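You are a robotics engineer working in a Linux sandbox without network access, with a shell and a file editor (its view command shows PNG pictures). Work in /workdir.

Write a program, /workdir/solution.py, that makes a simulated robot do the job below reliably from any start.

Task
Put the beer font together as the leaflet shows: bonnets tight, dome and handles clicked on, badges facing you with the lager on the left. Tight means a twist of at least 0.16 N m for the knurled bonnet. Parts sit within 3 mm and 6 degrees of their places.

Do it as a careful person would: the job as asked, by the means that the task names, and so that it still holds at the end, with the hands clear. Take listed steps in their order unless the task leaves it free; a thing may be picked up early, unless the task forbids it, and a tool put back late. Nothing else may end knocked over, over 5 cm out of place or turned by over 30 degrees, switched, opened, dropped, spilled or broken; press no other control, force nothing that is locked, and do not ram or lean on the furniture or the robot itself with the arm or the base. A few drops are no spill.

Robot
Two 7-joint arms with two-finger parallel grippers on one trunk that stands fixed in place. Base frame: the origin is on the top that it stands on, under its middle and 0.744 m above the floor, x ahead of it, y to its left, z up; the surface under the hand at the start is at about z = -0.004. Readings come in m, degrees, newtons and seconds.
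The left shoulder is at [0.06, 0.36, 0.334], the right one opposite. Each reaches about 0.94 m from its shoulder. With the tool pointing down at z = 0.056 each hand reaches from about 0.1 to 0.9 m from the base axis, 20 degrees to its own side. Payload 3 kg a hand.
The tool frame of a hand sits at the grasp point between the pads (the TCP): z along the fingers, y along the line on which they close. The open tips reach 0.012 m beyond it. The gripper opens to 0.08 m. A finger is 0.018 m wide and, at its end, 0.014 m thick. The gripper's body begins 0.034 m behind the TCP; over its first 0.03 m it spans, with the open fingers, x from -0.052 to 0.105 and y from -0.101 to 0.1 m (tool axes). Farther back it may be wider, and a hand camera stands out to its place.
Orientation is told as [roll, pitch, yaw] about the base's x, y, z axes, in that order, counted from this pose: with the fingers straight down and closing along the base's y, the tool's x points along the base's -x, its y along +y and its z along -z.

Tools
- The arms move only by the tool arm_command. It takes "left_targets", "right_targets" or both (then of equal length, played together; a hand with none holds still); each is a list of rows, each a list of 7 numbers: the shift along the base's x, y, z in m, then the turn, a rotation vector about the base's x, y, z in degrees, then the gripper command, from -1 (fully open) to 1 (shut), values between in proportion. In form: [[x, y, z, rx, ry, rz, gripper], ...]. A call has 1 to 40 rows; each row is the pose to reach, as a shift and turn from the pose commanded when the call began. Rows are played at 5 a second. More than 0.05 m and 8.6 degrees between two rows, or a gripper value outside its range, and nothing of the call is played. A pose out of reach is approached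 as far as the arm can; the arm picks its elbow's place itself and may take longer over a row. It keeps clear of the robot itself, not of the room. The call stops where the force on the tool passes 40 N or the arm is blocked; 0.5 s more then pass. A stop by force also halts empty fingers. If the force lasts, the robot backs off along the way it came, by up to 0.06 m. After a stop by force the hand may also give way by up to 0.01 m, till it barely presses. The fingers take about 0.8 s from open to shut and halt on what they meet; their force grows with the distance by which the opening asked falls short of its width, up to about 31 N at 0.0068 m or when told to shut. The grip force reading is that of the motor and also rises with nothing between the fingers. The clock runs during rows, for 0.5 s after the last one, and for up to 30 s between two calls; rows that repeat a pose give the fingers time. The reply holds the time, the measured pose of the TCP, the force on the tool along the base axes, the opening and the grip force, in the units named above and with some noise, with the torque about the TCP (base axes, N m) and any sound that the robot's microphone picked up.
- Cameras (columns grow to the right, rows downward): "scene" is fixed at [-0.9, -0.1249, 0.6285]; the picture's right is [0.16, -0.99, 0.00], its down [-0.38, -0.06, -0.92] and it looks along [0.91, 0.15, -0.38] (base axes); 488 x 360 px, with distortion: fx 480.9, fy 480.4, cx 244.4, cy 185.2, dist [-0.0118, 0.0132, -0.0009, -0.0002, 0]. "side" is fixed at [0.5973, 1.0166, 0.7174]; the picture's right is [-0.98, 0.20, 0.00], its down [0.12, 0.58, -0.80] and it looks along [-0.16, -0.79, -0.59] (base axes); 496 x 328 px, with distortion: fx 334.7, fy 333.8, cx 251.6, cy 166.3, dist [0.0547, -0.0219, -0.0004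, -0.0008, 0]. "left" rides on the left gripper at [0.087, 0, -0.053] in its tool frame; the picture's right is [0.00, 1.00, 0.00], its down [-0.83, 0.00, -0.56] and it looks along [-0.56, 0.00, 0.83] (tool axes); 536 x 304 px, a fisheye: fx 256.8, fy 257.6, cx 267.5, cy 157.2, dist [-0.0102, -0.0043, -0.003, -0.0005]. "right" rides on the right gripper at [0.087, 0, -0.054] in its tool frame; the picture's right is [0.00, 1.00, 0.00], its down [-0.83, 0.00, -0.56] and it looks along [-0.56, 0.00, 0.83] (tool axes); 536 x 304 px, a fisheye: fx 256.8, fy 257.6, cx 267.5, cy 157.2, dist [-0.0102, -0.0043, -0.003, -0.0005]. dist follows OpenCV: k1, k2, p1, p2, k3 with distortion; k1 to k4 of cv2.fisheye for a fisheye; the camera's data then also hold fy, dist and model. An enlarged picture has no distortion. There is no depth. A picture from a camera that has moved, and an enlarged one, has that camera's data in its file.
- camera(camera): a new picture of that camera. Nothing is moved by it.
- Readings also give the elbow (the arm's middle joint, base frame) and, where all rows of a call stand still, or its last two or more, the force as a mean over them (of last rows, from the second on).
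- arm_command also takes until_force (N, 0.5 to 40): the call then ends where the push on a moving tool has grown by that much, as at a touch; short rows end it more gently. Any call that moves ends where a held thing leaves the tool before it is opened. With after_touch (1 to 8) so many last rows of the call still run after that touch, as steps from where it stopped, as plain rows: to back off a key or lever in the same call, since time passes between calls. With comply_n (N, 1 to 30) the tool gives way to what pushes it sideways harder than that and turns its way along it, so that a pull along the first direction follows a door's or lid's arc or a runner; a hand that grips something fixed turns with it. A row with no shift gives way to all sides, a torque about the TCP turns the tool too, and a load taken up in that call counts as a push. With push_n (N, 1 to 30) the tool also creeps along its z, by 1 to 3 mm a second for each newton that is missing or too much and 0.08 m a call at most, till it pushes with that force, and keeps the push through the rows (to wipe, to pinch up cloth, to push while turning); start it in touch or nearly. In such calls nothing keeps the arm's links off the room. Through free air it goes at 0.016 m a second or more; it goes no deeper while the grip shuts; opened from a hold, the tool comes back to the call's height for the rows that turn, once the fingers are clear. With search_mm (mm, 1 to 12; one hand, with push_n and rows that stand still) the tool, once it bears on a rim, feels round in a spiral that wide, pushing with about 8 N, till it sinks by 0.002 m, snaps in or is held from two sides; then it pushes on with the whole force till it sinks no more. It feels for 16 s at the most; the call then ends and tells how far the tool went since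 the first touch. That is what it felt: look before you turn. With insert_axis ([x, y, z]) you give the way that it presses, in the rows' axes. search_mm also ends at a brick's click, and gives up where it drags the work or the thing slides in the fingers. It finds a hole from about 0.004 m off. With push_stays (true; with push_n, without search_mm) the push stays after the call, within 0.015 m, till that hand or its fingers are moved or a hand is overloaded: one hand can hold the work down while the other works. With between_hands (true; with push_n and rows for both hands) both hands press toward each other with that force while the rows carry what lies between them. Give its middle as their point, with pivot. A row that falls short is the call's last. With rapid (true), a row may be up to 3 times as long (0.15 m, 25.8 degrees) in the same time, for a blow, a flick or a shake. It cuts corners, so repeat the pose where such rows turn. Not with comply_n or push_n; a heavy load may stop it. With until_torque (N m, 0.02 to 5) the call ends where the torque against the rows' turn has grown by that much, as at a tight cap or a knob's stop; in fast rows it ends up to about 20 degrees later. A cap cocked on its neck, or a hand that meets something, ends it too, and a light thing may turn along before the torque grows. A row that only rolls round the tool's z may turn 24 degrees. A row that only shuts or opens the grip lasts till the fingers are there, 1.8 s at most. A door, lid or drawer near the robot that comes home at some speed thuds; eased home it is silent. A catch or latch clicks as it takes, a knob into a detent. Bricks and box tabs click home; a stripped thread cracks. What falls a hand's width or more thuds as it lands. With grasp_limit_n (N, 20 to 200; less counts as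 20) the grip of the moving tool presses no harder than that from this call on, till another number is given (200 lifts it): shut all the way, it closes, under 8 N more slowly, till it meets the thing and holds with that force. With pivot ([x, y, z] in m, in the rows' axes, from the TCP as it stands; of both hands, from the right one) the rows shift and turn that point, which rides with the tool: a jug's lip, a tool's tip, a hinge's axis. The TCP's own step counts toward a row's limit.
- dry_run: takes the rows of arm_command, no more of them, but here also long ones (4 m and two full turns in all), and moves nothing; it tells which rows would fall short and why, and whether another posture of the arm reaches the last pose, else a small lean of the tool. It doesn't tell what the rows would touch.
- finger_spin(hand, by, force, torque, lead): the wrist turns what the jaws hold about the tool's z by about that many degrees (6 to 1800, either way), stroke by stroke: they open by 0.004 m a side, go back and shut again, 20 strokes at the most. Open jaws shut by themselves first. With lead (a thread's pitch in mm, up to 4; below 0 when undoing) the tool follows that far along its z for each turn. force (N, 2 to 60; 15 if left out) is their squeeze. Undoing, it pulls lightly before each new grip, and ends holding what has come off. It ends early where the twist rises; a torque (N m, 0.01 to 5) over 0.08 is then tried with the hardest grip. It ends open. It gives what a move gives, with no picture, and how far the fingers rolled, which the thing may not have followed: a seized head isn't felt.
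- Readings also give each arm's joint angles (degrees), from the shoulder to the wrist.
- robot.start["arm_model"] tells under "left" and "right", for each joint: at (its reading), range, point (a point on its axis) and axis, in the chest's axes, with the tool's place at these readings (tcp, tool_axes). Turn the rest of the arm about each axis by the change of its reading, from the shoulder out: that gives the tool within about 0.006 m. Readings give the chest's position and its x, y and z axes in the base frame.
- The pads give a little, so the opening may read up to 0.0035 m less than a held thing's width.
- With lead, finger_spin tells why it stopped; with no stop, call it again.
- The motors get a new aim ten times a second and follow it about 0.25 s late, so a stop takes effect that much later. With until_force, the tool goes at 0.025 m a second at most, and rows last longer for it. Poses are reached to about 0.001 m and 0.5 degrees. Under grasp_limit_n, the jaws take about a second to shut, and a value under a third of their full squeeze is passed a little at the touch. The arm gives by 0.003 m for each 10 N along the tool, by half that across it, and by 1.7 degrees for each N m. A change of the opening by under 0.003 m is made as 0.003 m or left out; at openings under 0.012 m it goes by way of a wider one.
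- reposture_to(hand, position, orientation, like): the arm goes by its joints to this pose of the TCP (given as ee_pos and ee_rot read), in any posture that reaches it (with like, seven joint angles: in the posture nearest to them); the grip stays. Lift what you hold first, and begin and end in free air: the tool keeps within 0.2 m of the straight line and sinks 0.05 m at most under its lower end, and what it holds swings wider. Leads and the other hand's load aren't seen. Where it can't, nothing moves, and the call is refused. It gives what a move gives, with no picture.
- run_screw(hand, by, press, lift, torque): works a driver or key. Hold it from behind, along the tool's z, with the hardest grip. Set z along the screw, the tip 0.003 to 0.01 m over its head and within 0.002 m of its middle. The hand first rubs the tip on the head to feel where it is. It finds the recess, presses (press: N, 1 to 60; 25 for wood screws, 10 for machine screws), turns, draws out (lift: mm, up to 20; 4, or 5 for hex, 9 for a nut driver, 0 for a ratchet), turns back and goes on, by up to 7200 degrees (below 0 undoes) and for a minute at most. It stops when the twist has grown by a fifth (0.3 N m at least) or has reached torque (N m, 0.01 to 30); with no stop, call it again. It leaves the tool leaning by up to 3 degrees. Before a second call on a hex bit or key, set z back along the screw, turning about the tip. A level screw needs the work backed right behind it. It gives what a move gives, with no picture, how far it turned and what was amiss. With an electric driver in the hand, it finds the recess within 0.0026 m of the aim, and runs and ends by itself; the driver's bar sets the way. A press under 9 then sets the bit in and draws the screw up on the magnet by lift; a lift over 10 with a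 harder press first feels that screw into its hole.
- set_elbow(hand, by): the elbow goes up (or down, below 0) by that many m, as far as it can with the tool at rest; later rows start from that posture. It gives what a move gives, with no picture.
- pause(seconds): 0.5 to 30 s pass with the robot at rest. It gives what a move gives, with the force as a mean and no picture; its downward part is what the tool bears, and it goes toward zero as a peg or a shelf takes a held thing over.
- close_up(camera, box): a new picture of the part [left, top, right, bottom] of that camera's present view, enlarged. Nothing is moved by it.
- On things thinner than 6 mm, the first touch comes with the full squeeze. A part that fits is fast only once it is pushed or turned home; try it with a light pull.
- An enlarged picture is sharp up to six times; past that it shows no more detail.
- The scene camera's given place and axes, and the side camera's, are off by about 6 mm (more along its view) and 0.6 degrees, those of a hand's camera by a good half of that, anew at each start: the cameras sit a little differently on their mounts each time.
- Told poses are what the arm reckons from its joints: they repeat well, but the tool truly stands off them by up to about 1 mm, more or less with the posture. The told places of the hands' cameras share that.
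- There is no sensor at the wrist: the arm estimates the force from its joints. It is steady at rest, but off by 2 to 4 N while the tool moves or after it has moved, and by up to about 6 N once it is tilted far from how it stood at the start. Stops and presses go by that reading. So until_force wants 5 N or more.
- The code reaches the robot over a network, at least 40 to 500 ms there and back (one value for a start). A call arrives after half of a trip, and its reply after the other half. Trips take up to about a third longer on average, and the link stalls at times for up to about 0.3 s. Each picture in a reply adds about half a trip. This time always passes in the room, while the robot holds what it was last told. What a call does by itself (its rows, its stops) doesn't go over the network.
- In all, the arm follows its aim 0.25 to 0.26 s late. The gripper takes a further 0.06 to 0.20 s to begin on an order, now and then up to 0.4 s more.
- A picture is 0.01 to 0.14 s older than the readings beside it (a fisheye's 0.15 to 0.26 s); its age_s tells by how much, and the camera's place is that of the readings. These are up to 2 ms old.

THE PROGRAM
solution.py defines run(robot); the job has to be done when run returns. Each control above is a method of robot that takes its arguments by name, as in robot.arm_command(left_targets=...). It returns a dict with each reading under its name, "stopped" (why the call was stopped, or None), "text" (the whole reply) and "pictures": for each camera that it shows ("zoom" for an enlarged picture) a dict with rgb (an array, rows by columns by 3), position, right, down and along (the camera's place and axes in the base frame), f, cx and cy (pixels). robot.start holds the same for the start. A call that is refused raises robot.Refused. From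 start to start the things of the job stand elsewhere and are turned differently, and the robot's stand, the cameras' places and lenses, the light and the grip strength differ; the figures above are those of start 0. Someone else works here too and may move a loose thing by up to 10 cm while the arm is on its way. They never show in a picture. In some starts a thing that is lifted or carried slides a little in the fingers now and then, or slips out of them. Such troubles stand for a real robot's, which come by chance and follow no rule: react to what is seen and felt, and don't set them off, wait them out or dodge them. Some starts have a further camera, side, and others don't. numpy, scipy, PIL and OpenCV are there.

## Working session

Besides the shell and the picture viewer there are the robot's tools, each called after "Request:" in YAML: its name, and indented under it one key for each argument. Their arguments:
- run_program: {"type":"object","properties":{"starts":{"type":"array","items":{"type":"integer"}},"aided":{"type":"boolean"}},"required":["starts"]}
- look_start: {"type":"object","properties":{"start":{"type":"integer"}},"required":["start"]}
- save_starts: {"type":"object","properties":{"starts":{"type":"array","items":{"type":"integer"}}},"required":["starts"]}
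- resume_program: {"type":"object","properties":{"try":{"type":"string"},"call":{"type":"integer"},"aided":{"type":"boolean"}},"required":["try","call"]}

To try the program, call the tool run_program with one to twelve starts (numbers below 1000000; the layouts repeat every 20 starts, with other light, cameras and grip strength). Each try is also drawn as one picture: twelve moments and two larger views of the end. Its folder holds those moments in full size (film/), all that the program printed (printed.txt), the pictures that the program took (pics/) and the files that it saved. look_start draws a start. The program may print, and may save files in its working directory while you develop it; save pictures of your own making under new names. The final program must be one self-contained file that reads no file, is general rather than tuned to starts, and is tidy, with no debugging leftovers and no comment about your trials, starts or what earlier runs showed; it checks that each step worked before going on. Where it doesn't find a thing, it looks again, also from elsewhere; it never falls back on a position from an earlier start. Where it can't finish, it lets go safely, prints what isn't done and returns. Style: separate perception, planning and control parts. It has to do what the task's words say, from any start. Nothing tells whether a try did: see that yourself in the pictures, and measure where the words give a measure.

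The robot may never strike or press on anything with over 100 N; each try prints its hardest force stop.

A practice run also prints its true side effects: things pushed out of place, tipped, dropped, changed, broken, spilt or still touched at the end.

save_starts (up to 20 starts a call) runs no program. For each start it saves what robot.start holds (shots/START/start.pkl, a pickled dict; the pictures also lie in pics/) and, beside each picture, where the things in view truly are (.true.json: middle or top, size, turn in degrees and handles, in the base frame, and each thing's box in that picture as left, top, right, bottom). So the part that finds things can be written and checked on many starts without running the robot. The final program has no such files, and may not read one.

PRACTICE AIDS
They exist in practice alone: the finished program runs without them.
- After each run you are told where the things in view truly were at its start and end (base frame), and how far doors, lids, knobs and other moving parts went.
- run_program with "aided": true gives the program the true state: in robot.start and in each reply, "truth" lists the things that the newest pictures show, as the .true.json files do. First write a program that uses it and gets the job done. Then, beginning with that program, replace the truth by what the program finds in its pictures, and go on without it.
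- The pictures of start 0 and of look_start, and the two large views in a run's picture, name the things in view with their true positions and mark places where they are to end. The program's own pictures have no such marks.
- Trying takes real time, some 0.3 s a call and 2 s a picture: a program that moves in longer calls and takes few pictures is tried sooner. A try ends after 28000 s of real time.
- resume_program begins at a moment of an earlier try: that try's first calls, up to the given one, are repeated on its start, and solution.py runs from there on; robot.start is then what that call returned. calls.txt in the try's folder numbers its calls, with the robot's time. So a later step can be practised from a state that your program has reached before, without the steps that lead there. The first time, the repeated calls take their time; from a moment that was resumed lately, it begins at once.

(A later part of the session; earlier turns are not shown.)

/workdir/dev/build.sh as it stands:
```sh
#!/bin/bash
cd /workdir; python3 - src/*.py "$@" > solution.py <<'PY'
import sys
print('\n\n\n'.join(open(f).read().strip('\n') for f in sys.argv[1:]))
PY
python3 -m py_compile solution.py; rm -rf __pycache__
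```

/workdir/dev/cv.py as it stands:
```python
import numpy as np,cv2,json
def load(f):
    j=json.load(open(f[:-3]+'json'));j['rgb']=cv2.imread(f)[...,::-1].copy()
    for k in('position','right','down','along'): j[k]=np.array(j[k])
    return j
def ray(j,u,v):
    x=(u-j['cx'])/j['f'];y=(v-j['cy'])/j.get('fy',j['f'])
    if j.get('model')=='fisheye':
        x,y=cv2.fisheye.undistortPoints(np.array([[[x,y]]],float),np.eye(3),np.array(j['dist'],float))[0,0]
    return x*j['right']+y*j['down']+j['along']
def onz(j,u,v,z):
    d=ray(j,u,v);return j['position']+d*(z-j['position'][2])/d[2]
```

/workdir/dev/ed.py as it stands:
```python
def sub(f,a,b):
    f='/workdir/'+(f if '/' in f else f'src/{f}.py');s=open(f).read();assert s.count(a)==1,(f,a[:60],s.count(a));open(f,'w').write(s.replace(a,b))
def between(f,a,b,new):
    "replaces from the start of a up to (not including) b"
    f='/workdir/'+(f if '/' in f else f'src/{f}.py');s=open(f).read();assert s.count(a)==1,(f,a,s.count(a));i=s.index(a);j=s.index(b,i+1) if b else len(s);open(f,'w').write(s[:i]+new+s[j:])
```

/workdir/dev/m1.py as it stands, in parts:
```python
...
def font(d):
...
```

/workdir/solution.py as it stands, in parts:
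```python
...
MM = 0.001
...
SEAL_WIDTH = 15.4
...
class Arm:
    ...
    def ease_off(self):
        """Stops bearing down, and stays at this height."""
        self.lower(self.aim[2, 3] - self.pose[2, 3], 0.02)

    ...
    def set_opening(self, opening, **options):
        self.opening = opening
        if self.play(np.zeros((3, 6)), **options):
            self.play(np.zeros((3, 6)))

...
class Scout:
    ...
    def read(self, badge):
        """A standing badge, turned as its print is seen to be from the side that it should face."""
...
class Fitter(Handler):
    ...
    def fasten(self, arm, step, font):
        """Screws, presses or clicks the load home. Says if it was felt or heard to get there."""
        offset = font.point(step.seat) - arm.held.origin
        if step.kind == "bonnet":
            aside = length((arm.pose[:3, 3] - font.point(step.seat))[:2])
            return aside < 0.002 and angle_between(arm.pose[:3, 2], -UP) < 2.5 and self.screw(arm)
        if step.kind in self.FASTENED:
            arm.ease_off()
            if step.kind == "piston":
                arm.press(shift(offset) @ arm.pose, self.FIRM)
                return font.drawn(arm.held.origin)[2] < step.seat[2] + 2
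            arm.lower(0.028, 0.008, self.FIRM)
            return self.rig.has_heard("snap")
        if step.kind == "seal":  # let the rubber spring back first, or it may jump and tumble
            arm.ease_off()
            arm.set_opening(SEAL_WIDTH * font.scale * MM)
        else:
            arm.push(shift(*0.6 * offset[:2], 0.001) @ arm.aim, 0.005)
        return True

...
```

Request:
run_program:
  starts: [137,139,149,150,162,163]
  aided: true

```text
start 137: the program ran to its end; ended at 226 s after 138 calls; force stops 0; side effects: none; picture: runs/065_start137/film.png
truly, at the start (base frame, m): steel drip tray middle [0.169, 0.171, 0.01], turned -55.0 degrees; black drip grid middle [0.221, -0.377, 0.008], turned -106.0 degrees; red seat seal middle [0.436, 0.118, 0.002], turned 134.0 degrees; white piston middle [0.462, -0.247, 0.024], turned -109.0 degrees; yellow lager badge middle [0.334, -0.333, 0.039], turned -86.0 degrees; red seat seal middle [0.113, -0.086, 0.002], turned -172.0 degrees; white piston middle [0.353, -0.527, 0.024], turned 153.0 degrees; green cider badge middle [0.34, -0.44, 0.039], turned -86.0 degrees; knurled bonnet middle [0.339, 0.051, 0.005], turned -98.0 degrees; black tap handle middle [0.367, -0.281, 0.02], turned -6.0 degrees; knurled bonnet middle [0.366, 0.137, 0.005], turned 10.0 degrees; black tap handle middle [0.462, -0.345, 0.015], turned 43.0 degrees; copper dome cap middle [0.332, 0.27, 0.012], turned -46.0 degrees; font leaflet middle [0.573, 0.25, 0.13], turned -86.0 degrees
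truly, at the end (base frame, m): steel drip tray middle [0.169, 0.171, 0.01], turned -55.0 degrees; black drip grid middle [0.221, -0.377, 0.008], turned -106.0 degrees; red seat seal middle [0.298, -0.052, 0.203], turned 86.0 degrees; white piston middle [0.462, -0.247, 0.024], turned -109.0 degrees; yellow lager badge middle [0.334, -0.333, 0.039], turned -86.0 degrees; red seat seal middle [0.307, -0.185, 0.203], turned 110.0 degrees; white piston middle [0.353, -0.527, 0.024], turned 153.0 degrees; green cider badge middle [0.34, -0.44, 0.039], turned -86.0 degrees; knurled bonnet middle [0.339, 0.051, 0.005], turned -98.0 degrees; black tap handle middle [0.367, -0.281, 0.02], turned -6.0 degrees; knurled bonnet middle [0.366, 0.137, 0.005], turned 10.0 degrees; black tap handle middle [0.462, -0.345, 0.015], turned 43.0 degrees; copper dome cap middle [0.332, 0.27, 0.012], turned -46.0 degrees
left seal: done
right seal: done

start 139: the program ran to its end; ended at 288 s after 141 calls; force stops 0; side effects: none; picture: runs/065_start139/film.png
truly, at the start (base frame, m): steel drip tray middle [0.299, 0.411, 0.003], turned 179.0 degrees; black drip grid middle [0.157, -0.124, 0.001], turned -23.0 degrees; red seat seal middle [0.487, -0.097, -0.005], turned -14.0 degrees; white piston middle [0.434, -0.309, 0.027], turned 143.0 degrees; yellow lager badge middle [0.35, -0.151, 0.031], turned -95.0 degrees; red seat seal middle [0.516, 0.023, -0.005], turned 36.0 degrees; white piston middle [0.519, -0.041, 0.017], turned -84.0 degrees; green cider badge middle [0.341, -0.254, 0.031], turned -95.0 degrees; knurled bonnet middle [0.283, 0.221, -0.001], turned -10.0 degrees; black tap handle middle [0.477, -0.162, 0.008], turned 67.0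 degrees; knurled bonnet middle [0.446, 0.268, -0.001], turned -16.0 degrees; black tap handle middle [0.504, -0.291, 0.003], turned 137.0 degrees; copper dome cap middle [0.358, 0.292, 0.005], turned 118.0 degrees; font leaflet middle [0.654, 0.387, 0.118], turned -98.0 degrees; pillar candle middle [0.945, -0.183, 0.155], turned 85.0 degrees
truly, at the end (base frame, m): steel drip tray middle [0.299, 0.411, 0.003], turned 179.0 degrees; black drip grid middle [0.157, -0.124, 0.001], turned -23.0 degrees; red seat seal middle [0.354, 0.131, 0.187], turned -123.0 degrees; white piston middle [0.434, -0.309, 0.027], turned 143.0 degrees; yellow lager badge middle [0.35, -0.151, 0.031], turned -95.0 degrees; red seat seal middle [0.344, 0.005, 0.187], turned -116.0 degrees; white piston middle [0.519, -0.041, 0.017], turned -84.0 degrees; green cider badge middle [0.341, -0.254, 0.031], turned -95.0 degrees; knurled bonnet middle [0.283, 0.221, -0.001], turned -10.0 degrees; black tap handle middle [0.477, -0.162, 0.008], turned 67.0 degrees; knurled bonnet middle [0.446, 0.268, -0.001], turned -16.0 degrees; black tap handle middle [0.504, -0.291, 0.003], turned 137.0 degrees; copper dome cap middle [0.358, 0.292, 0.005], turned 118.0 degrees
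left seal: done
right seal: done

start 149: the program ran to its end; ended at 244 s after 136 calls; force stops 0; side effects: none; picture: runs/065_start149/film.png
truly, at the start (base frame, m): steel drip tray middle [0.086, 0.193, 0.006], turned -3.0 degrees; black drip grid middle [0.111, -0.199, 0.004], turned 139.0 degrees; white piston middle [0.517, -0.125, 0.018], turned 33.0 degrees; yellow lager badge middle [0.356, -0.247, 0.031], turned -86.0 degrees; white piston middle [0.329, -0.527, 0.018], turned -123.0 degrees; green cider badge middle [0.363, -0.341, 0.031], turned -86.0 degrees; knurled bonnet middle [0.521, 0.076, 0.002], turned 95.0 degrees; black tap handle middle [0.494, -0.197, 0.006], turned -81.0 degrees; knurled bonnet middle [0.397, 0.176, 0.002], turned -92.0 degrees; black tap handle middle [0.423, -0.261, 0.038], turned -86.0 degrees; copper dome cap middle [0.295, 0.166, 0.008], turned -128.0 degrees; font leaflet middle [0.565, 0.367, 0.118], turned -87.0 degrees; pillar candle middle [0.937, -0.053, 0.171], turned 94.0 degrees
truly, at the end (base frame, m): steel drip tray middle [0.086, 0.193, 0.006], turned -3.0 degrees; black drip grid middle [0.111, -0.199, 0.004], turned 139.0 degrees; white piston middle [0.517, -0.125, 0.018], turned 33.0 degrees; yellow lager badge middle [0.356, -0.247, 0.031], turned -86.0 degrees; red seat seal middle [0.324, -0.084, 0.197], turned -166.0 degrees; white piston middle [0.329, -0.527, 0.018], turned -123.0 degrees; green cider badge middle [0.363, -0.341, 0.031], turned -86.0 degrees; knurled bonnet middle [0.521, 0.076, 0.002], turned 95.0 degrees; black tap handle middle [0.494, -0.197, 0.006], turned -81.0 degrees; knurled bonnet middle [0.397, 0.176, 0.002], turned -92.0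 degrees; black tap handle middle [0.423, -0.261, 0.038], turned -86.0 degrees; copper dome cap middle [0.295, 0.166, 0.008], turned -128.0 degrees
left seal: done
right seal: done

start 150: the program ran to its end; ended at 316 s after 148 calls; force stops 0; side effects: none; picture: runs/065_start150/film.png
truly, at the start (base frame, m): steel drip tray middle [0.099, 0.172, 0.01], turned -13.0 degrees; black drip grid middle [0.218, -0.286, 0.008], turned -90.0 degrees; red seat seal middle [0.321, 0.148, 0.003], turned -73.0 degrees; white piston middle [0.577, -0.146, 0.024], turned 44.0 degrees; yellow lager badge middle [0.371, -0.199, 0.039], turned -87.0 degrees; red seat seal middle [0.235, 0.016, 0.003], turned -92.0 degrees; white piston middle [0.345, -0.036, 0.012], turned -5.0 degrees; green cider badge middle [0.377, -0.304, 0.039], turned -87.0 degrees; knurled bonnet middle [0.479, 0.156, 0.006], turned 179.0 degrees; black tap handle middle [0.382, -0.089, 0.016], turned 133.0 degrees; knurled bonnet middle [0.404, 0.264, 0.006], turned -17.0 degrees; black tap handle middle [0.46, -0.111, 0.01], turned -104.0 degrees; copper dome cap middle [0.237, 0.375, 0.013], turned 12.0 degrees; font leaflet middle [0.609, 0.307, 0.125], turned -86.0 degrees
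truly, at the end (base frame, m): steel drip tray middle [0.099, 0.172, 0.01], turned -13.0 degrees; black drip grid middle [0.218, -0.286, 0.008], turned -90.0 degrees; red seat seal middle [0.344, -0.048, 0.225], turned 9.0 degrees; white piston middle [0.577, -0.146, 0.024], turned 44.0 degrees; yellow lager badge middle [0.371, -0.199, 0.039], turned -87.0 degrees; red seat seal middle [0.336, 0.083, 0.225], turned -138.0 degrees; white piston middle [0.345, -0.036, 0.012], turned -5.0 degrees; green cider badge middle [0.377, -0.304, 0.039], turned -87.0 degrees; knurled bonnet middle [0.479, 0.156, 0.006], turned 179.0 degrees; black tap handle middle [0.382, -0.089, 0.016], turned 133.0 degrees; knurled bonnet middle [0.404, 0.264, 0.006], turned -17.0 degrees; black tap handle middle [0.46, -0.111, 0.01], turned -104.0 degrees; copper dome cap middle [0.237, 0.375, 0.013], turned 12.0 degrees
left seal: done
right seal: done

start 162: the program ran to its end; ended at 211 s after 138 calls; force stops 0; side effects: none; picture: runs/065_start162/film.png
truly, at the start (base frame, m): steel drip tray middle [0.254, 0.193, 0.006], turned 29.0 degrees; black drip grid middle [0.077, -0.166, 0.004], turned -147.0 degrees; red seat seal middle [0.249, -0.138, -0.002], turned -51.0 degrees; white piston middle [0.494, -0.423, 0.02], turned -18.0 degrees; yellow lager badge middle [0.332, -0.225, 0.035], turned -97.0 degrees; red seat seal middle [0.151, -0.051, -0.002], turned 80.0 degrees; white piston middle [0.38, -0.462, 0.02], turned -117.0 degrees; green cider badge middle [0.319, -0.331, 0.035], turned -97.0 degrees; knurled bonnet middle [0.407, 0.155, 0.002], turned 32.0 degrees; black tap handle middle [0.381, -0.204, 0.017], turned 97.0 degrees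; knurled bonnet middle [0.416, 0.246, 0.002], turned 171.0 degrees; black tap handle middle [0.458, -0.262, 0.011], turned -56.0 degrees; copper dome cap middle [0.395, 0.364, 0.009], turned -143.0 degrees; font leaflet middle [0.623, 0.321, 0.125], turned -98.0 degrees
truly, at the end (base frame, m): steel drip tray middle [0.254, 0.193, 0.006], turned 29.0 degrees; black drip grid middle [0.077, -0.166, 0.004], turned -147.0 degrees; red seat seal middle [0.331, -0.073, 0.198], turned 50.0 degrees; white piston middle [0.494, -0.423, 0.02], turned -18.0 degrees; yellow lager badge middle [0.332, -0.225, 0.035], turned -97.0 degrees; white piston middle [0.38, -0.462, 0.02], turned -117.0 degrees; green cider badge middle [0.319, -0.331, 0.035], turned -97.0 degrees; knurled bonnet middle [0.407, 0.155, 0.002], turned 32.0 degrees; black tap handle middle [0.381, -0.204, 0.017], turned 97.0 degrees; knurled bonnet middle [0.416, 0.246, 0.002], turned 171.0 degrees; black tap handle middle [0.458, -0.262, 0.011], turned -56.0 degrees; copper dome cap middle [0.395, 0.364, 0.009], turned -143.0 degrees
left seal: done
right seal: done

start 163: the program ran to its end; ended at 277 s after 166 calls; force stops 0; side effects: none; picture: runs/065_start163/film.png
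truly, at the start (base frame, m): steel drip tray middle [0.407, 0.444, 0.007], turned -85.0 degrees; black drip grid middle [0.208, -0.219, 0.004], turned 64.0 degrees; red seat seal middle [0.513, 0.38, -0.001], turned -108.0 degrees; white piston middle [0.542, -0.129, 0.02], turned -25.0 degrees; yellow lager badge middle [0.347, -0.077, 0.035], turned -94.0 degrees; red seat seal middle [0.169, 0.443, -0.001], turned -108.0 degrees; white piston middle [0.474, -0.277, 0.02], turned 170.0 degrees; green cider badge middle [0.339, -0.183, 0.035], turned -94.0 degrees; knurled bonnet middle [0.56, 0.106, 0.002], turned 68.0 degrees; black tap handle middle [0.497, -0.031, 0.006], turned -48.0 degrees; knurled bonnet middle [0.407, 0.289, 0.002], turned 44.0 degrees; black tap handle middle [0.469, -0.14, 0.012], turned -63.0 degrees; copper dome cap middle [0.298, 0.295, 0.009], turned -71.0 degrees; font leaflet middle [0.654, 0.486, 0.126], turned -94.0 degrees; pillar candle middle [0.944, -0.104, 0.162], turned 86.0 degrees
truly, at the end (base frame, m): steel drip tray middle [0.407, 0.444, 0.007], turned -85.0 degrees; black drip grid middle [0.208, -0.219, 0.004], turned 64.0 degrees; red seat seal middle [0.35, 0.207, 0.224], turned 178.0 degrees; white piston middle [0.542, -0.129, 0.02], turned -25.0 degrees; yellow lager badge middle [0.347, -0.077, 0.035], turned -94.0 degrees; red seat seal middle [0.34, 0.075, 0.197], turned 63.0 degrees; white piston middle [0.474, -0.277, 0.02], turned 170.0 degrees; green cider badge middle [0.339, -0.183, 0.035], turned -94.0 degrees; knurled bonnet middle [0.56, 0.106, 0.002], turned 68.0 degrees; black tap handle middle [0.497, -0.031, 0.006], turned -48.0 degrees; knurled bonnet middle [0.407, 0.289, 0.002],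 turned 44.0 degrees; black tap handle middle [0.469, -0.14, 0.012], turned -63.0 degrees; copper dome cap middle [0.298, 0.295, 0.009], turned -71.0 degrees
left seal: done
right seal: done
```

```bash
cd /workdir/dev; cat t3.py; python3 t3.py 065 2; echo ---; python3 t3.py 063 2; cat /tmp/exp.py
```

```text
import glob,re,sys,numpy as np
for d in sorted(glob.glob('/workdir/runs/%s*'%sys.argv[1])):
    L=open(d+'/log.txt').read().split('\n')
    T={int(l.split(' ',1)[0]):l.split(' ',1)[1] for l in open(d+'/truth.txt')}
    g=lambda l:re.search(r'#(\d+) .* (\[[^\[\]]*\]) F (\[[^\]]*\]) w (\S+) (\S+).* R (\[[^\]]*\])',l)
    C={int(g(l).group(1)):g(l) for l in L if g(l)}
    for i,l in enumerate(L):
        if re.match(r'ENTER \w+ seal',l):
            side=l.split()[1];n=int(g(next(x for x in L[i:] if g(x))).group(1));out=[]
            for k in range(n-int(sys.argv[2]),n+1):
                if k not in T or k not in C: continue
                p0=np.array(eval(C[k].group(2)))
                c=[x for x in eval(T[k]) if 'seal' in x['name'] and np.linalg.norm(np.array(x['centre'])[:2]*1e3-p0[:2])<20]
                if c: out.append(f"{(np.array(c[0]['centre'])*1e3).round().astype(int).tolist()} y{c[0]['yaw']:.0f} t{c[0].get('tilt',0)} w{C[k].group(4)}/{C[k].group(5)}".replace(', ',','))
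            print(d[-3:],side[0],' | '.join(out))
137 l [297,-52,234] y91 t1 w11.5/18.4 | [298,-52,226] y91 t1 w11.5/18.1 | [298,-52,227] y91 t1 w11.5/18.2
137 r [306,-185,235] y102 t2 w11.9/18.1 | [306,-184,227] y102 t2 w11.9/18.1 | [306,-185,227] y102 t2 w11.9/18.4
139 l [354,132,218] y-129 t2 w12.1/17.0 | [354,132,212] y-128 t2 w12.1/17.4 | [354,132,212] y-128 t2 w12.1/16.8
139 r [343,4,216] y-125 t2 w11.7/17.6 | [343,4,210] y-125 t2 w11.7/17.0 | [343,4,210] y-125 t2 w11.7/17.6
149 l [316,32,202] y-134 t1 w9.4/20.8 | [316,32,196] y-134 t2 w9.4/20.2 | [316,32,196] y-134 t2 w9.4/20.8
149 r [324,-84,202] y-166 t0 w9.9/17.8 | [324,-84,197] y-166 t0 w9.8/18.0 | [324,-84,197] y-166 t0 w9.8/17.7
150 l [336,83,229] y-138 t2 w11.8/15.1 | [336,83,225] y-138 t2 w11.8/17.3 | [336,83,225] y-138 t2 w11.6/17.1
150 r [343,-48,230] y9 t0 w11.4/17.2 | [344,-48,225] y9 t0 w11.4/17.2 | [344,-48,225] y9 t0 w11.4/16.9
162 l [348,58,230] y-145 t1 w12.5/15.0 | [348,59,223] y-145 t1 w12.5/14.8 | [348,59,223] y-145 t1 w12.5/14.6
162 r [331,-74,231] y52 t1 w12.9/16.1 | [331,-73,224] y52 t1 w12.9/16.0 | [331,-73,225] y52 t1 w12.9/15.9
163 l [349,207,230] y178 t1 w11.9/16.7 | [350,207,224] y178 t1 w11.9/16.7 | [350,207,224] y178 t1 w11.9/17.6
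163 r [340,75,229] y58 t2 w11.9/18.8 | [339,75,223] y58 t2 w11.9/18.7 | [339,75,223] y58 t2 w11.9/18.6
---
133 l [296,232,208] y68 t2 w10.0/19.4 | [296,232,203] y68 t2 w10.0/19.7 | [296,232,203] y68 t2 w25.1/0.0
133 r [312,111,203] y37 t1 w10.3/18.4 | [312,111,203] y37 t1 w10.3/18.3 | [310,109,178] y37 t0 w25.4/0.0
137 l [297,-52,233] y97 t1 w11.9/18.6 | [297,-52,227] y97 t1 w11.9/18.3 | [297,-51,203] y96 t0 w27.7/0.1
137 r [305,-185,228] y102 t1 w11.5/18.7 | [305,-185,227] y102 t1 w11.5/18.3 | [306,-185,203] y100 t0 w26.6/0.0
139 l [354,132,218] y-123 t2 w11.7/18.7 | [354,132,213] y-123 t2 w11.7/18.4 | [354,132,213] y-123 t2 w27.7/0.1
139 r [344,4,209] y-125 t1 w11.3/17.3 | [344,4,209] y-125 t1 w11.3/17.4 | [343,6,187] y-139 t0 w26.5/0.0
144 l [311,95,196] y-171 t2 w10.1/19.2 | [310,95,191] y-171 t2 w10.1/19.6 | [310,95,169] y-170 t0 w26.1/0.1
144 r [299,-21,191] y88 t2 w10.1/18.2 | [299,-21,191] y88 t2 w10.1/18.8 | [299,-21,169] y86 t0 w26.1/0.1
149 l [315,32,201] y47 t2 w9.8/17.5 | [315,31,197] y47 t2 w9.6/18.2 | [315,31,197] y47 t2 w25.6/0.1
149 r [324,-85,197] y-170 t2 w9.4/19.3 | [324,-85,197] y-170 t2 w9.4/19.3 | [324,-85,197] y-170 t2 w24.5/0.1
150 l [336,84,230] y-139 t2 w11.6/16.5 | [336,84,226] y-139 t1 w11.6/16.4 | [336,84,226] y-139 t1 w27.6/0.1
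150 r [344,-49,225] y8 t2 w11.2/16.7 | [344,-49,223] y8 t2 w11.2/17.6 | [345,-49,199] y14 t0 w27.2/0.1
162 l [346,58,231] y-145 t3 w12.5/14.6 | [346,58,224] y-145 t3 w12.5/15.7 | [348,59,198] y-155 t0 w27.4/0.0
162 r [331,-74,225] y51 t1 w12.9/15.8 | [331,-74,224] y51 t1 w12.9/15.6 | [332,-74,198] y66 t0 w28.9/0.0
163 l [350,206,229] y-2 t2 w11.5/18.1 | [350,207,222] y-2 t2 w11.5/17.8 | [349,207,197] y-9 t0 w26.6/0.0
163 r [339,74,223] y129 t0 w11.5/18.5 | [339,74,223] y129 t0 w11.5/18.9 | [340,75,197] y129 t0 w27.6/0.0
SKIP=('drip tray','drip grid','left piston','left bonnet');STOP_AT='right piston'
```

```bash
cd /workdir/dev; sed 's/range(n-int(sys.argv\[2\]),n+1)/range(n,n+4)/' t3.py > t4.py; python3 t4.py 065 2
```

```text
137 l [298,-52,227] y91 t1 w11.5/18.2 | [298,-52,203] y86 t0 w16.6/0.1 | [298,-52,203] y86 t0 w26.6/0.0 | [298,-52,203] y86 t0 w26.6/0.1
137 r [306,-185,227] y102 t2 w11.9/18.4 | [307,-185,203] y110 t0 w16.9/0.1 | [307,-185,203] y110 t0 w27.7/0.1 | [307,-185,203] y110 t0 w27.7/0.0
139 l [354,132,212] y-128 t2 w12.1/16.8 | [354,131,187] y-123 t0 w16.0/0.1 | [354,131,187] y-123 t0 w28.1/0.1 | [354,131,187] y-123 t0 w28.1/0.0
139 r [343,4,210] y-125 t2 w11.7/17.6 | [344,5,187] y-116 t0 w15.6/0.0 | [344,5,187] y-116 t0 w27.7/0.1
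149 l [316,32,196] y-134 t2 w9.4/20.8 | [315,33,174] y-128 t0 w14.4/0.1 | [315,33,174] y-128 t0 w25.4/0.1 | [315,33,174] y-128 t0 w25.4/0.0
149 r [324,-84,197] y-166 t0 w9.8/17.7 | [324,-84,197] y-166 t0 w14.7/0.0 | [324,-84,197] y-166 t0 w25.8/0.0 | [324,-84,197] y-166 t0 w25.8/0.0
150 l [336,83,225] y-138 t2 w11.6/17.1 | [336,83,225] y-138 t2 w16.6/0.4 | [336,83,225] y-138 t2 w27.8/0.0 | [336,83,225] y-138 t2 w27.8/0.1
150 r [344,-48,225] y9 t0 w11.4/16.9 | [344,-48,225] y9 t0 w16.4/0.1 | [344,-48,225] y9 t0 w26.4/0.0 | [344,-48,225] y9 t0 w26.4/0.0
162 l [348,59,223] y-145 t1 w12.5/14.6 | [346,58,198] y-131 t0 w16.7/0.0 | [346,58,198] y-131 t0 w27.7/0.1 | [346,58,198] y-131 t0 w27.7/0.2
162 r [331,-73,225] y52 t1 w12.9/15.9 | [331,-73,198] y50 t0 w16.7/0.1 | [331,-73,198] y50 t0 w28.9/0.1 | [331,-73,198] y50 t0 w28.9/0.1
163 l [350,207,224] y178 t1 w11.9/17.6 | [350,207,224] y178 t1 w16.8/0.0 | [350,207,224] y178 t1 w27.6/0.1 | [350,207,224] y178 t1 w27.6/0.1
163 r [339,75,223] y58 t2 w11.9/18.6 | [340,75,197] y63 t0 w16.8/0.1 | [340,75,197] y63 t0 w28.0/0.1 | [340,75,197] y63 t0 w28.0/0.1
```

```bash
cd /workdir; cat src/a_head.py src/m_control.py
```

```text
"""Assembles the beer font in the order of its leaflet.

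The file has five parts: geometry, shapes, perception, planning and control, then the job.
Lengths are in metres and angles in degrees, but for the shapes, which are drawn in millimetres.
"""
import contextlib
import copy
import functools
import itertools
import math
from typing import NamedTuple

import cv2
import numpy as np
from scipy.linalg import block_diag
from scipy.sparse.csgraph import dijkstra
from scipy.spatial.distance import cdist
from scipy.spatial.transform import Rotation

MM = 0.001
UP = np.array([0.0, 0.0, 1.0])
DOWNWARD = np.diag([-1.0, 1, -1, 1])
CHANCE = np.random.default_rng(0)


# ======================================================================================
# Geometry
# ======================================================================================

def shift(x, y=None, z=None):
    """A pure translation, as a 4 x 4 pose."""
    pose = np.eye(4)
    pose[:3, 3] = x if y is None else (x, y, z)
    return pose


def turn(axis, degrees):
    """A pure rotation about a named or given axis, as a 4 x 4 pose."""
    if isinstance(axis, str):
        axis = np.eye(3)["xyz".index(axis)]
    pose = np.eye(4)
    pose[:3, :3] = cv2.Rodrigues(unit(np.asarray(axis, float)) * math.radians(degrees))[0]
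    return pose


def inverse(pose):
    result = np.eye(4)
    result[:3, :3] = pose[:3, :3].T
    result[:3, 3] = -pose[:3, :3].T @ pose[:3, 3]
    return result


def apply(pose, points):
    return np.asarray(points, float) @ pose[:3, :3].T + pose[:3, 3]


def length(vectors):
    return np.linalg.norm(vectors, axis=-1)


def unit(vectors):
    return vectors / np.maximum(length(vectors), 1e-12)[..., None]


def nudged(pose, step):
    """The pose shifted by step[:3] and turned about its own origin by step[3:6] (radians)."""
    result = pose.copy()
    result[:3, :3] = cv2.Rodrigues(np.array(step[3:6], float))[0] @ pose[:3, :3]
    result[:3, 3] += step[:3]
    return result


def difference(start, end):
    """The step for which nudged(start, step) is end."""
    spin = Rotation.from_matrix(end[:3, :3] @ start[:3, :3].T).as_rotvec()
    return np.concatenate([end[:3, 3] - start[:3, 3], spin])


def angle_between(a, b):
    return math.degrees(math.acos(np.clip(unit(a) @ unit(b), -1, 1)))


def wrapped(degrees):
    return (degrees + 180) % 360 - 180


def lattice(*axes):
    """Every combination of the given values, one to a row."""
    return np.stack(np.meshgrid(*axes, indexing="ij"), -1).reshape(-1, len(axes)).astype(float)


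def span(reach, step):
    """Evenly spaced values from -reach to reach, zero among them."""
    count = int(round(reach / step))
    return np.arange(-count, count + 1) * step


# ======================================================================================
# Control
# ======================================================================================

class Setback(Exception):
    """Something did not work; the step may be tried again."""


class Obstruction(Setback):
    """An arm did not get where it was to go; it had better try another way."""


class Refusal(Obstruction):
    """The robot has turned a call down, and nothing has moved."""


class Impasse(Exception):
    """The job cannot go on."""


def trouble(stopped):
    """What it means that a move through free air was stopped for this reason."""
    return (Setback if "left the tool" in stopped else Obstruction)(stopped)


class Arm:
    """Moves one arm and its fingers. Both arms share the newest readings.

    Aim and opening are what it was last told. The pose of its load is kept in the tool frame.
    """

    def __init__(self, robot, side, readings):
        self.robot, self.side, self.readings = robot, side, readings
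        self.kinematics = Kinematics(side, robot.start)
        self.aim, self.opening = self.pose, WIDEST
        self.load, self.source, self.heard = None, None, ""
        self.resting, self.parked = True, False
        self.camera = Camera(self, robot.start["pictures"][side])

    def reading(self, name):
        return np.array(self.readings[f"{self.side}_{name}"], float)

    @property
    def pose(self):
        pose = shift(self.reading("ee_pos"))
        pose[:3, :3] = Rotation.from_euler("xyz", self.reading("ee_rot"), degrees=True).as_matrix()
        return pose @ DOWNWARD

    @property
    def posture(self):
        return self.reading("joint angles")

    @property
    def width(self):
        return float(self.reading("width"))

    @property
    def held(self):
        """The load, where it is in the room."""
        return self.load.at(self.pose @ self.load.pose)

    def obstacle(self, posture=PARKED):
        """This arm, in a posture, as the other one has to see it."""
        kinematics = self.kinematics
        frames = kinematics.frames(posture)
        hand = apply(frames[0, -1],
                     np.array([(0, 0, -20), (0, 65, -75), (0, -65, -75), (70, 0, -75)]) * MM)
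        return Balls(np.vstack([kinematics.balls(frames)[0], hand]),
                     np.concatenate([kinematics.radii, [0.06] * len(hand)]) + 0.024)

    def call(self, name, **arguments):
        try:
            reply = getattr(self.robot, name)(**arguments)
        except self.robot.Refused as refusal:
            raise Refusal(refusal) from refusal
        self.readings.update(reply)
        self.resting = name == "pause"
        self.heard += str(reply.get("heard", ""))
        if reply["stopped"] or "hand" in arguments or "push_n" in arguments:
            self.aim = self.pose
        return reply["stopped"]

    def rest(self, seconds=0.5):
        self.call("pause", seconds=seconds)

    def play(self, steps, **options):
        """Plays steps from the aim as rows. Returns why that was stopped, or None."""
        grip = np.clip(1 - 2 * self.opening / WIDEST, -1, 1)
        rows = [[*step[:3], *np.degrees(step[3:]), grip] for step in steps]
        self.aim = nudged(self.aim, steps[-1])
        return self.call("arm_command", **{f"{self.side}_targets": np.array(rows).tolist()},
                         **options)

    def push(self, goal, speed, force=None):
        """Moves the tool straight toward a pose, until it is there or meets that force."""
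        step = difference(self.aim, goal)
        count = min(math.ceil(max(length(step[:3]) / (speed * 0.2), length(step[3:]) / 0.1, 1)), 40)
        return self.play([step * (k + 1) / count for k in range(count)],
                         **({"until_force": force} if force else {}))

    def lower(self, distance, speed, force=None):
        return self.push(shift(-distance * UP) @ self.aim, speed, force)

    def ease_off(self):
        """Stops bearing down, and stays at this height."""
        self.lower(self.aim[2, 3] - self.pose[2, 3], 0.02)

    def miss(self, goal):
        return length(difference(self.pose, goal) * np.repeat([1, 0.05], 3))

    def move(self, goal, speed=0.06, force=None, within=0.002):
        """Moves the tool straight to a pose, through what should be free air."""
        for again in (False, True):
            if self.miss(goal) < (0.002 if again else within):
                return
            if again:
                self.aim = self.pose
            stopped = self.push(goal, speed, force)
            if stopped:
                raise trouble(stopped)
        if self.miss(goal) > 0.004:
            raise Obstruction(f"the {self.side} arm falls short")

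    def descend(self, goal, force):
        """Comes down to a pose in two moves; the second makes up for what the first has missed."""
        self.move(shift(0.004 * UP) @ goal, force=force)
        self.aim = self.pose
        self.move(goal, force=force)

    def press(self, goal, force):
        """Presses down to a pose with up to that force, then eases off.

        The arm gives sideways under a load, so it goes in small steps that make up for that.
        """
        limit = self.reading("force")[2] + force
        for _ in range(40):
            step = difference(self.pose, goal)
            if step[2] > 0.001 or self.reading("force")[2] > limit:
                break
            step[:2] -= np.clip(step[:2], -0.0003, 0.0003)
            if self.play([np.array([*step[:2], -0.0015, *0.5 * step[3:]])]):
                break
        self.push(shift((self.pose[2, 3] - goal[2, 3]) * UP) @ goal, 0.02)

    def rock(self, radius):
        """Circles and twists the tool under a light push, so that its load may slip off a rim."""
        steps = [(radius * math.cos(angle), radius * math.sin(angle), -0.002,
                  0, 0, 7 * radius * math.sin(3 * angle)) for angle in np.linspace(0, math.tau, 25)]
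        self.play(np.array([*steps, (0, 0, -0.002, 0, 0, 0)]))

    def set_opening(self, opening, **options):
        self.opening = opening
        if self.play(np.zeros((3, 6)), **options):
            self.play(np.zeros((3, 6)))

    def travel(self, space, goal):
        """Goes round the obstacles to a posture.

        A move that the robot turns down is tried in stages, by other routes, then as plain rows.
        """
        failed = []
        for _ in range(10):
            other = 0 < len(failed) < 4 and space.route(self.posture, goal, failed)
            route = other or space.route(self.posture, goal) or space.detour(self.posture, goal)
            if not route:
                break
            for posture in route:
                made = (self.reposture(posture)
                        or all(map(self.reposture, np.linspace(self.posture, posture, 5)[1:]))
                        or (failed and not other and self.glide(space, posture)))
                astray = self.kinematics.apart(self.posture, posture) > 0.03
                if not made or (astray and posture is not route[-1]):
                    failed.append(np.concatenate([self.posture, posture]))
                    break
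            else:
                return
        raise Obstruction(f"the {self.side} arm finds no way")

    def glide(self, space, posture):
        """Takes the tool by rows along the way that it would go by the joints."""
        count = int(np.abs(posture - self.posture).sum() / 3.5) + 2
        poses = self.kinematics.tool(np.linspace(self.posture, posture, count)[1:])
        for stretch in np.array_split(poses, count // 16 + 1):
            if space.follow(stretch[None], self.posture[None])[1][0] == math.inf:
                return False
            stopped = self.play([difference(self.aim, pose) for pose in stretch])
            if stopped:
                raise trouble(stopped)
            if self.miss(stretch[-1]) > 0.006:
                self.push(self.pose, 0.1)
                return False
        return True

    def reposture(self, posture):
        pose = self.kinematics.tool(posture)[0] @ DOWNWARD
        angles = Rotation.from_matrix(pose[:3, :3]).as_euler("xyz", degrees=True)
        try:
            stopped = self.call("reposture_to", hand=self.side, position=pose[:3, 3].tolist(),
                                orientation=angles.tolist(), like=posture.tolist())
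        except Refusal:
            return False
        if stopped:
            raise trouble(stopped)
        return True


class Camera:
    """The camera on a hand.

    Its correction says how it truly sits on its mount, and its cast how it shows white.
    """

    def __init__(self, arm, picture):
        self.arm = arm
        self.correction, self.cast = np.eye(4), np.array([1, 0.9, 0.8])
        self.focal = np.array([picture["f"], picture["fy"]])
        self.centre = np.array([picture["cx"], picture["cy"]])
        self.size = np.array(picture["rgb"].shape[1::-1])
        self.mount = inverse(arm.pose) @ View(picture, self, arm.pose, arm.width).told

    def enlarge(self, box):
        arm = self.arm
        if not arm.resting:
            arm.rest()
        reply = arm.robot.close_up(camera=arm.side, box=[float(value) for value in box])
        return View(reply["pictures"]["zoom"], self, arm.pose, arm.width)

    def view_of(self, middle, radius):
        """An enlarged picture of a ball in the room."""
        local = apply(inverse(self.arm.pose @ self.mount @ self.correction), middle)
        aside = math.atan2(length(local[:2]), local[2])
        pixel = np.clip(self.centre + self.focal * aside * unit(local[:2]), 0, self.size)
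        half = np.clip(self.focal[0] * math.atan(radius / length(local)), 25, 150)
        return self.enlarge([*np.maximum(pixel - half, 0), *np.minimum(pixel + half, self.size)])

    def views_of(self, balls):
        return [self.view_of(middle, radius) for middle, radius in balls]

    def overview(self):
        """Most of what the camera sees, in three enlarged pictures."""
        return [self.enlarge(np.reshape(box * self.size, -1)) for box in
                np.array([[(0.3, 0), (0.7, 0.74)], [(0.11, 0.07), (0.37, 0.74)],
                          [(0.63, 0.07), (0.89, 0.74)]])]

    def views_of_pads(self):
        arm = self.arm
        views = [self.view_of(apply(arm.pose, (0.006, side * (arm.width / 2 + 0.006), 0.003)), 0.02)
                 for side in (1, -1)]
        for view in views:
            view.hand = []
        return views


class Rig:
    """Both arms. One works at a time, while the other is parked."""

    def __init__(self, robot):
        readings = dict(robot.start)
        self.arms = [Arm(robot, side, readings) for side in SIDES]
        self.planner = Planner(UnknownScene(), self.arms)

    @property
    def scene(self):
        return self.planner.scene

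    def listen_anew(self):
        for arm in self.arms:
            arm.heard = ""

    def has_heard(self, sound):
        return any(sound in arm.heard for arm in self.arms)

    def nearest_first(self):
        return sorted(self.arms, key=lambda arm: arm.parked)

    def go(self, arm, posture):
        for other in self.arms:
            if other is not arm:
                self.park(other)
        arm.parked = False
        arm.travel(self.planner.space(arm, load=arm.load), posture)

    def park(self, arm):
        if not arm.parked:
            others = [other.obstacle(other.posture) for other in self.arms if other is not arm]
            arm.travel(Space(arm.kinematics, self.planner.obstacles() + others, self.scene.table,
                             arm.width, arm.load), PARKED)
            arm.parked = True
```

```bash
cd /workdir; ls runs/062_start163 | grep -v '^f[0-9]' | head; grep -n -A18 'def fasten' dev/good_055.py; grep -n 'SEAL_WIDTH' src/*.py; cat src/p_job.py
```

```text
calls.txt
film
film.png
fits.pkl
log.txt
pics
printed.txt
scene1071.pkl
scene111.pkl
scene1122.pkl
2851:    def fasten(self, arm, step, font):
2852-        """Screws, presses or clicks the load home. Says if it was felt or heard to get there."""
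2853-        offset = font.point(step.seat) - arm.held.origin
2854-        if step.kind == "bonnet":
2855-            aside = length((arm.pose[:3, 3] - font.point(step.seat))[:2])
2856-            return aside < 0.002 and angle_between(arm.pose[:3, 2], -UP) < 2.5 and self.screw(arm)
2857-        if step.kind in self.FASTENED:
2858-            arm.lower(arm.aim[2, 3] - arm.pose[2, 3], 0.02)
2859-            if step.kind == "piston":
2860-                arm.press(shift(offset) @ arm.pose, self.FIRM)
2861-                return font.drawn(arm.held.origin)[2] < step.seat[2] + 2
2862-            arm.lower(0.028, 0.008, self.FIRM)
2863-            return "snap" in arm.heard
2864-        if step.kind != "seal":
2865-            arm.push(shift(*0.6 * offset[:2], 0.001) @ arm.aim, 0.005)
2866-        return True
2867-
2868-    def screw(self, arm):
2869-        """Runs the bonnet down, then twists it once more to measure that it is tight."""
src/c_parts.py:7:SEAL_WIDTH = 15.4
src/c_parts.py:86:def seal_shape(width=SEAL_WIDTH):
src/c_parts.py:89:    return [Lathe(wall, wall + [(3.9, 0), (3.9, 9)], np.diag([1, width / SEAL_WIDTH, 1, 1]))]
src/i_plan.py:187:             "seal": ring_holds(size, 3.5, SEAL_WIDTH, 9),
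src/o_fitter.py:298:            arm.set_opening(SEAL_WIDTH * font.scale * MM)
# ======================================================================================
# The job
# ======================================================================================

def leaflet_steps():
    steps = [Step("drip tray", "tray", (TRAY_X, 0, 6.4), 11, 8.4),
             Step("drip grid", "grid", (TRAY_X, 0, 23), 31, 24.3)]
    for side, sign in SIDES.items():
        steps += [Step(f"{side} {kind}", kind, (TAP_X, sign * TAP_Y, height), mouth, snag)
                  for kind, height, mouth, snag in (("seal", TAP_TOP - 3, TAP_TOP, TAP_TOP),
                                                    ("piston", 195, 219, 204),
                                                    ("bonnet", 202.8, 245, 216))]
    steps.append(Step("dome", "dome", (0, 0, 227.3), COLUMN_TOP, 231.8))
    steps += [Step(kind, kind, (0, SIDES[side] * TAP_Y, 211), SLOT_TOP, 215)
              for kind, side in (("lager badge", "left"), ("cider badge", "right"))]
    steps += [Step(f"{side} handle", "handle", (TAP_X, sign * TAP_Y, 228), 245, 238)
              for side, sign in SIDES.items()]
    return steps


class Job:
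    """Works through the leaflet."""

    ATTEMPTS, DOUBTS = 20, 4

    def __init__(self, robot):
        self.rig = Rig(robot)
        self.scout = Scout(self.rig)
        self.steps, self.done = leaflet_steps(), []
        self.fitter = None

    def prepare(self):
        self.scout.take_stock([step.kind for step in self.steps])
        self.fitter = Fitter(self.rig)

    def seat_of(self, part):
        scene = self.rig.scene
        steps = [step for step in self.steps if step.kind == part.kind]
        return min(steps, key=lambda step: step in scene.fitted).place(scene.font)

    def parts_for(self, step):
        """The loose parts that would do for a step. Whatever is missing is looked for first."""
        scene = self.rig.scene
        while scene.mislaid:
            part = scene.mislaid.pop()
            self.scout.find(part.kind, part.ball()[0])
        if all(part.kind != step.kind for part in scene.loose):
            self.scout.find(step.kind)
        parts = [part for part in scene.loose if part.kind == step.kind]
        if not parts:
            raise Impasse(f"no {step.kind} is to be found")
        return parts

    def in_the_way(self, step, part):
        """The loose parts that lie on a step's seat, or that the tray and its grid would hem in."""
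        scene = self.rig.scene
        seated = part.at(step.place(scene.font).pose)
        yield from scene.beside(seated, 0.006)
        if is_large(step):
            fittings = [Thing(large.kind, KINDS[large.kind].solids, large.place(scene.font).pose,
                              part.scale) for large in filter(is_large, self.steps)]
            for other in scene.beside(seated, 0.2)[::-1]:
                if not is_large(other) and self.rig.planner.is_hemmed_in(other, fittings):
                    yield other

    def plans_for(self, step, parts):
        """Plans to clear the way, to move the step's part, and to make room around that part."""
        scene, planner = self.rig.scene, self.rig.planner
        for other in self.in_the_way(step, parts[0]):
            yield planner.to_shift(other, self.seat_of(other))[1]
        yield planner.choose(parts, step)
        for other in scene.beside(parts[0], 0.06):
            yield planner.to_shift(other, self.seat_of(other))[1]

    def move_for(self, step):
        """Moves one part toward a step. Says whether the step is done by that."""
        scene, fitter = self.rig.scene, self.fitter
        parts = self.parts_for(step)
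        plan = next(filter(None, self.plans_for(step, parts)), None)
        if plan is None:
            scene.loose.remove(parts[0])
            scene.disprove(parts[0])
            raise Setback(f"the {step.kind} is out of reach where it seems to be")
        fitter.take(plan)
        if plan.stopover is None:
            return fitter.install(plan.arm, step)
        fitter.set_down(plan.arm, plan.stopover, self.seat_of(plan.part))
        return False

    def suspect_seat(self, step):
        """A part that went missing over its seat, and has not fallen beside it, may be in there."""
        scene = self.rig.scene
        seat = step.place(scene.font).pose
        for part in scene.mislaid[-1:]:
            if part.kind == step.kind and length((part.origin - seat[:3, 3])[:2]) < 0.012:
                scene.mislaid.remove(part)
                if not self.scout.find_below(part):
                    scene.fitted[step] = part.at(seat)

    def attempt(self, step):
        """Moves one part, or mends the step's own, and ends with empty hands."""
        try:
            return self.fitter.mend(step) if step in self.rig.scene.fitted else self.move_for(step)
        finally:
            for arm in self.rig.arms:
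                if arm.load:
                    self.fitter.put_back(arm, self.seat_of(arm.load))

    def check_print(self, step):
        """Takes a badge that does not read right from the front for loose again."""
        scene = self.rig.scene
        seen = self.scout.read(scene.fitted[step])
        if seen is not scene.fitted[step]:
            del scene.fitted[step]
            scene.loose.append(seen)
            raise Setback(f"the {step.title} is the wrong way round")

    def do(self, step):
        """Works at a step. Says whether it is done; if not, its part is at least on the seat."""
        fitted, doubts = self.rig.scene.fitted, 0
        for left in range(self.ATTEMPTS, 0, -1):
            try:
                if self.attempt(step):
                    if is_badge(step):
                        self.check_print(step)
                    return True
            except Setback as setback:
                print(f"{step.title}: {setback}")
                if not doubts and step not in fitted:
                    self.suspect_seat(step)
            doubts = doubts + 1 if step in fitted else 0
            if doubts == self.DOUBTS or (doubts and left < self.DOUBTS):
                return False
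        raise Impasse(f"the {step.title} has failed too often")

    def run(self):
        try:
            self.prepare()
            for step in self.steps:
                if self.do(step):
                    self.done.append(step)
                    print(f"{step.title}: done")
        except (Impasse, Setback) as reason:
            print(f"Stopped: {reason}.")
        for arm in self.rig.arms:
            with contextlib.suppress(Setback):
                self.rig.park(arm)
        undone = [step.title for step in self.steps if step not in self.done]
        print("Not done: " + ", ".join(undone) if undone else "The font is put together.")


def run(robot):
    Job(robot).run()
```

```bash
cd /workdir/dev; python3 - <<'PY'
from ed import *
sub('o_fitter','''        if step.kind == "seal":  # let the rubber spring back first, or it may jump and tumble
            arm.ease_off()
            arm.set_opening(SEAL_WIDTH * font.scale * MM)
        else:
''','''        if step.kind != "seal":
''')
PY
cd /workdir; dev/build.sh; awk 'length>100' solution.py | wc -l; python3 -m pyflakes solution.py 2>&1 | head; python3 - <<'PY'
import ast,re,collections
s=open('/workdir/solution.py').read();t=ast.parse(s)
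names=set()
for n in ast.walk(t):
    if isinstance(n,(ast.FunctionDef,ast.ClassDef)): names.add(n.name)
    if isinstance(n,ast.Name) and isinstance(n.ctx,ast.Store): names.add(n.id)
    if isinstance(n,ast.Attribute) and isinstance(n.ctx,ast.Store): names.add(n.attr)
    if isinstance(n,ast.arg): names.add(n.arg)
    if isinstance(n,ast.alias): names.add(n.asname or n.name)
c=collections.Counter(re.findall(r'\w+',s))
print([n for n in names if c[n]<2])
PY
grep -n 'open(\|pickle\|truth\|print(' solution.py; cp solution.py dev/final_066.py; wc solution.py
```

```text
0
python3.13: No module named pyflakes
[]
3029:    def check_print(self, step):
3045:                        self.check_print(step)
3048:                print(f"{step.title}: {setback}")
3062:                    print(f"{step.title}: done")
3064:            print(f"Stopped: {reason}.")
3069:        print("Not done: " + ", ".join(undone) if undone else "The font is put together.")
  3073  16966 145350 solution.py
```

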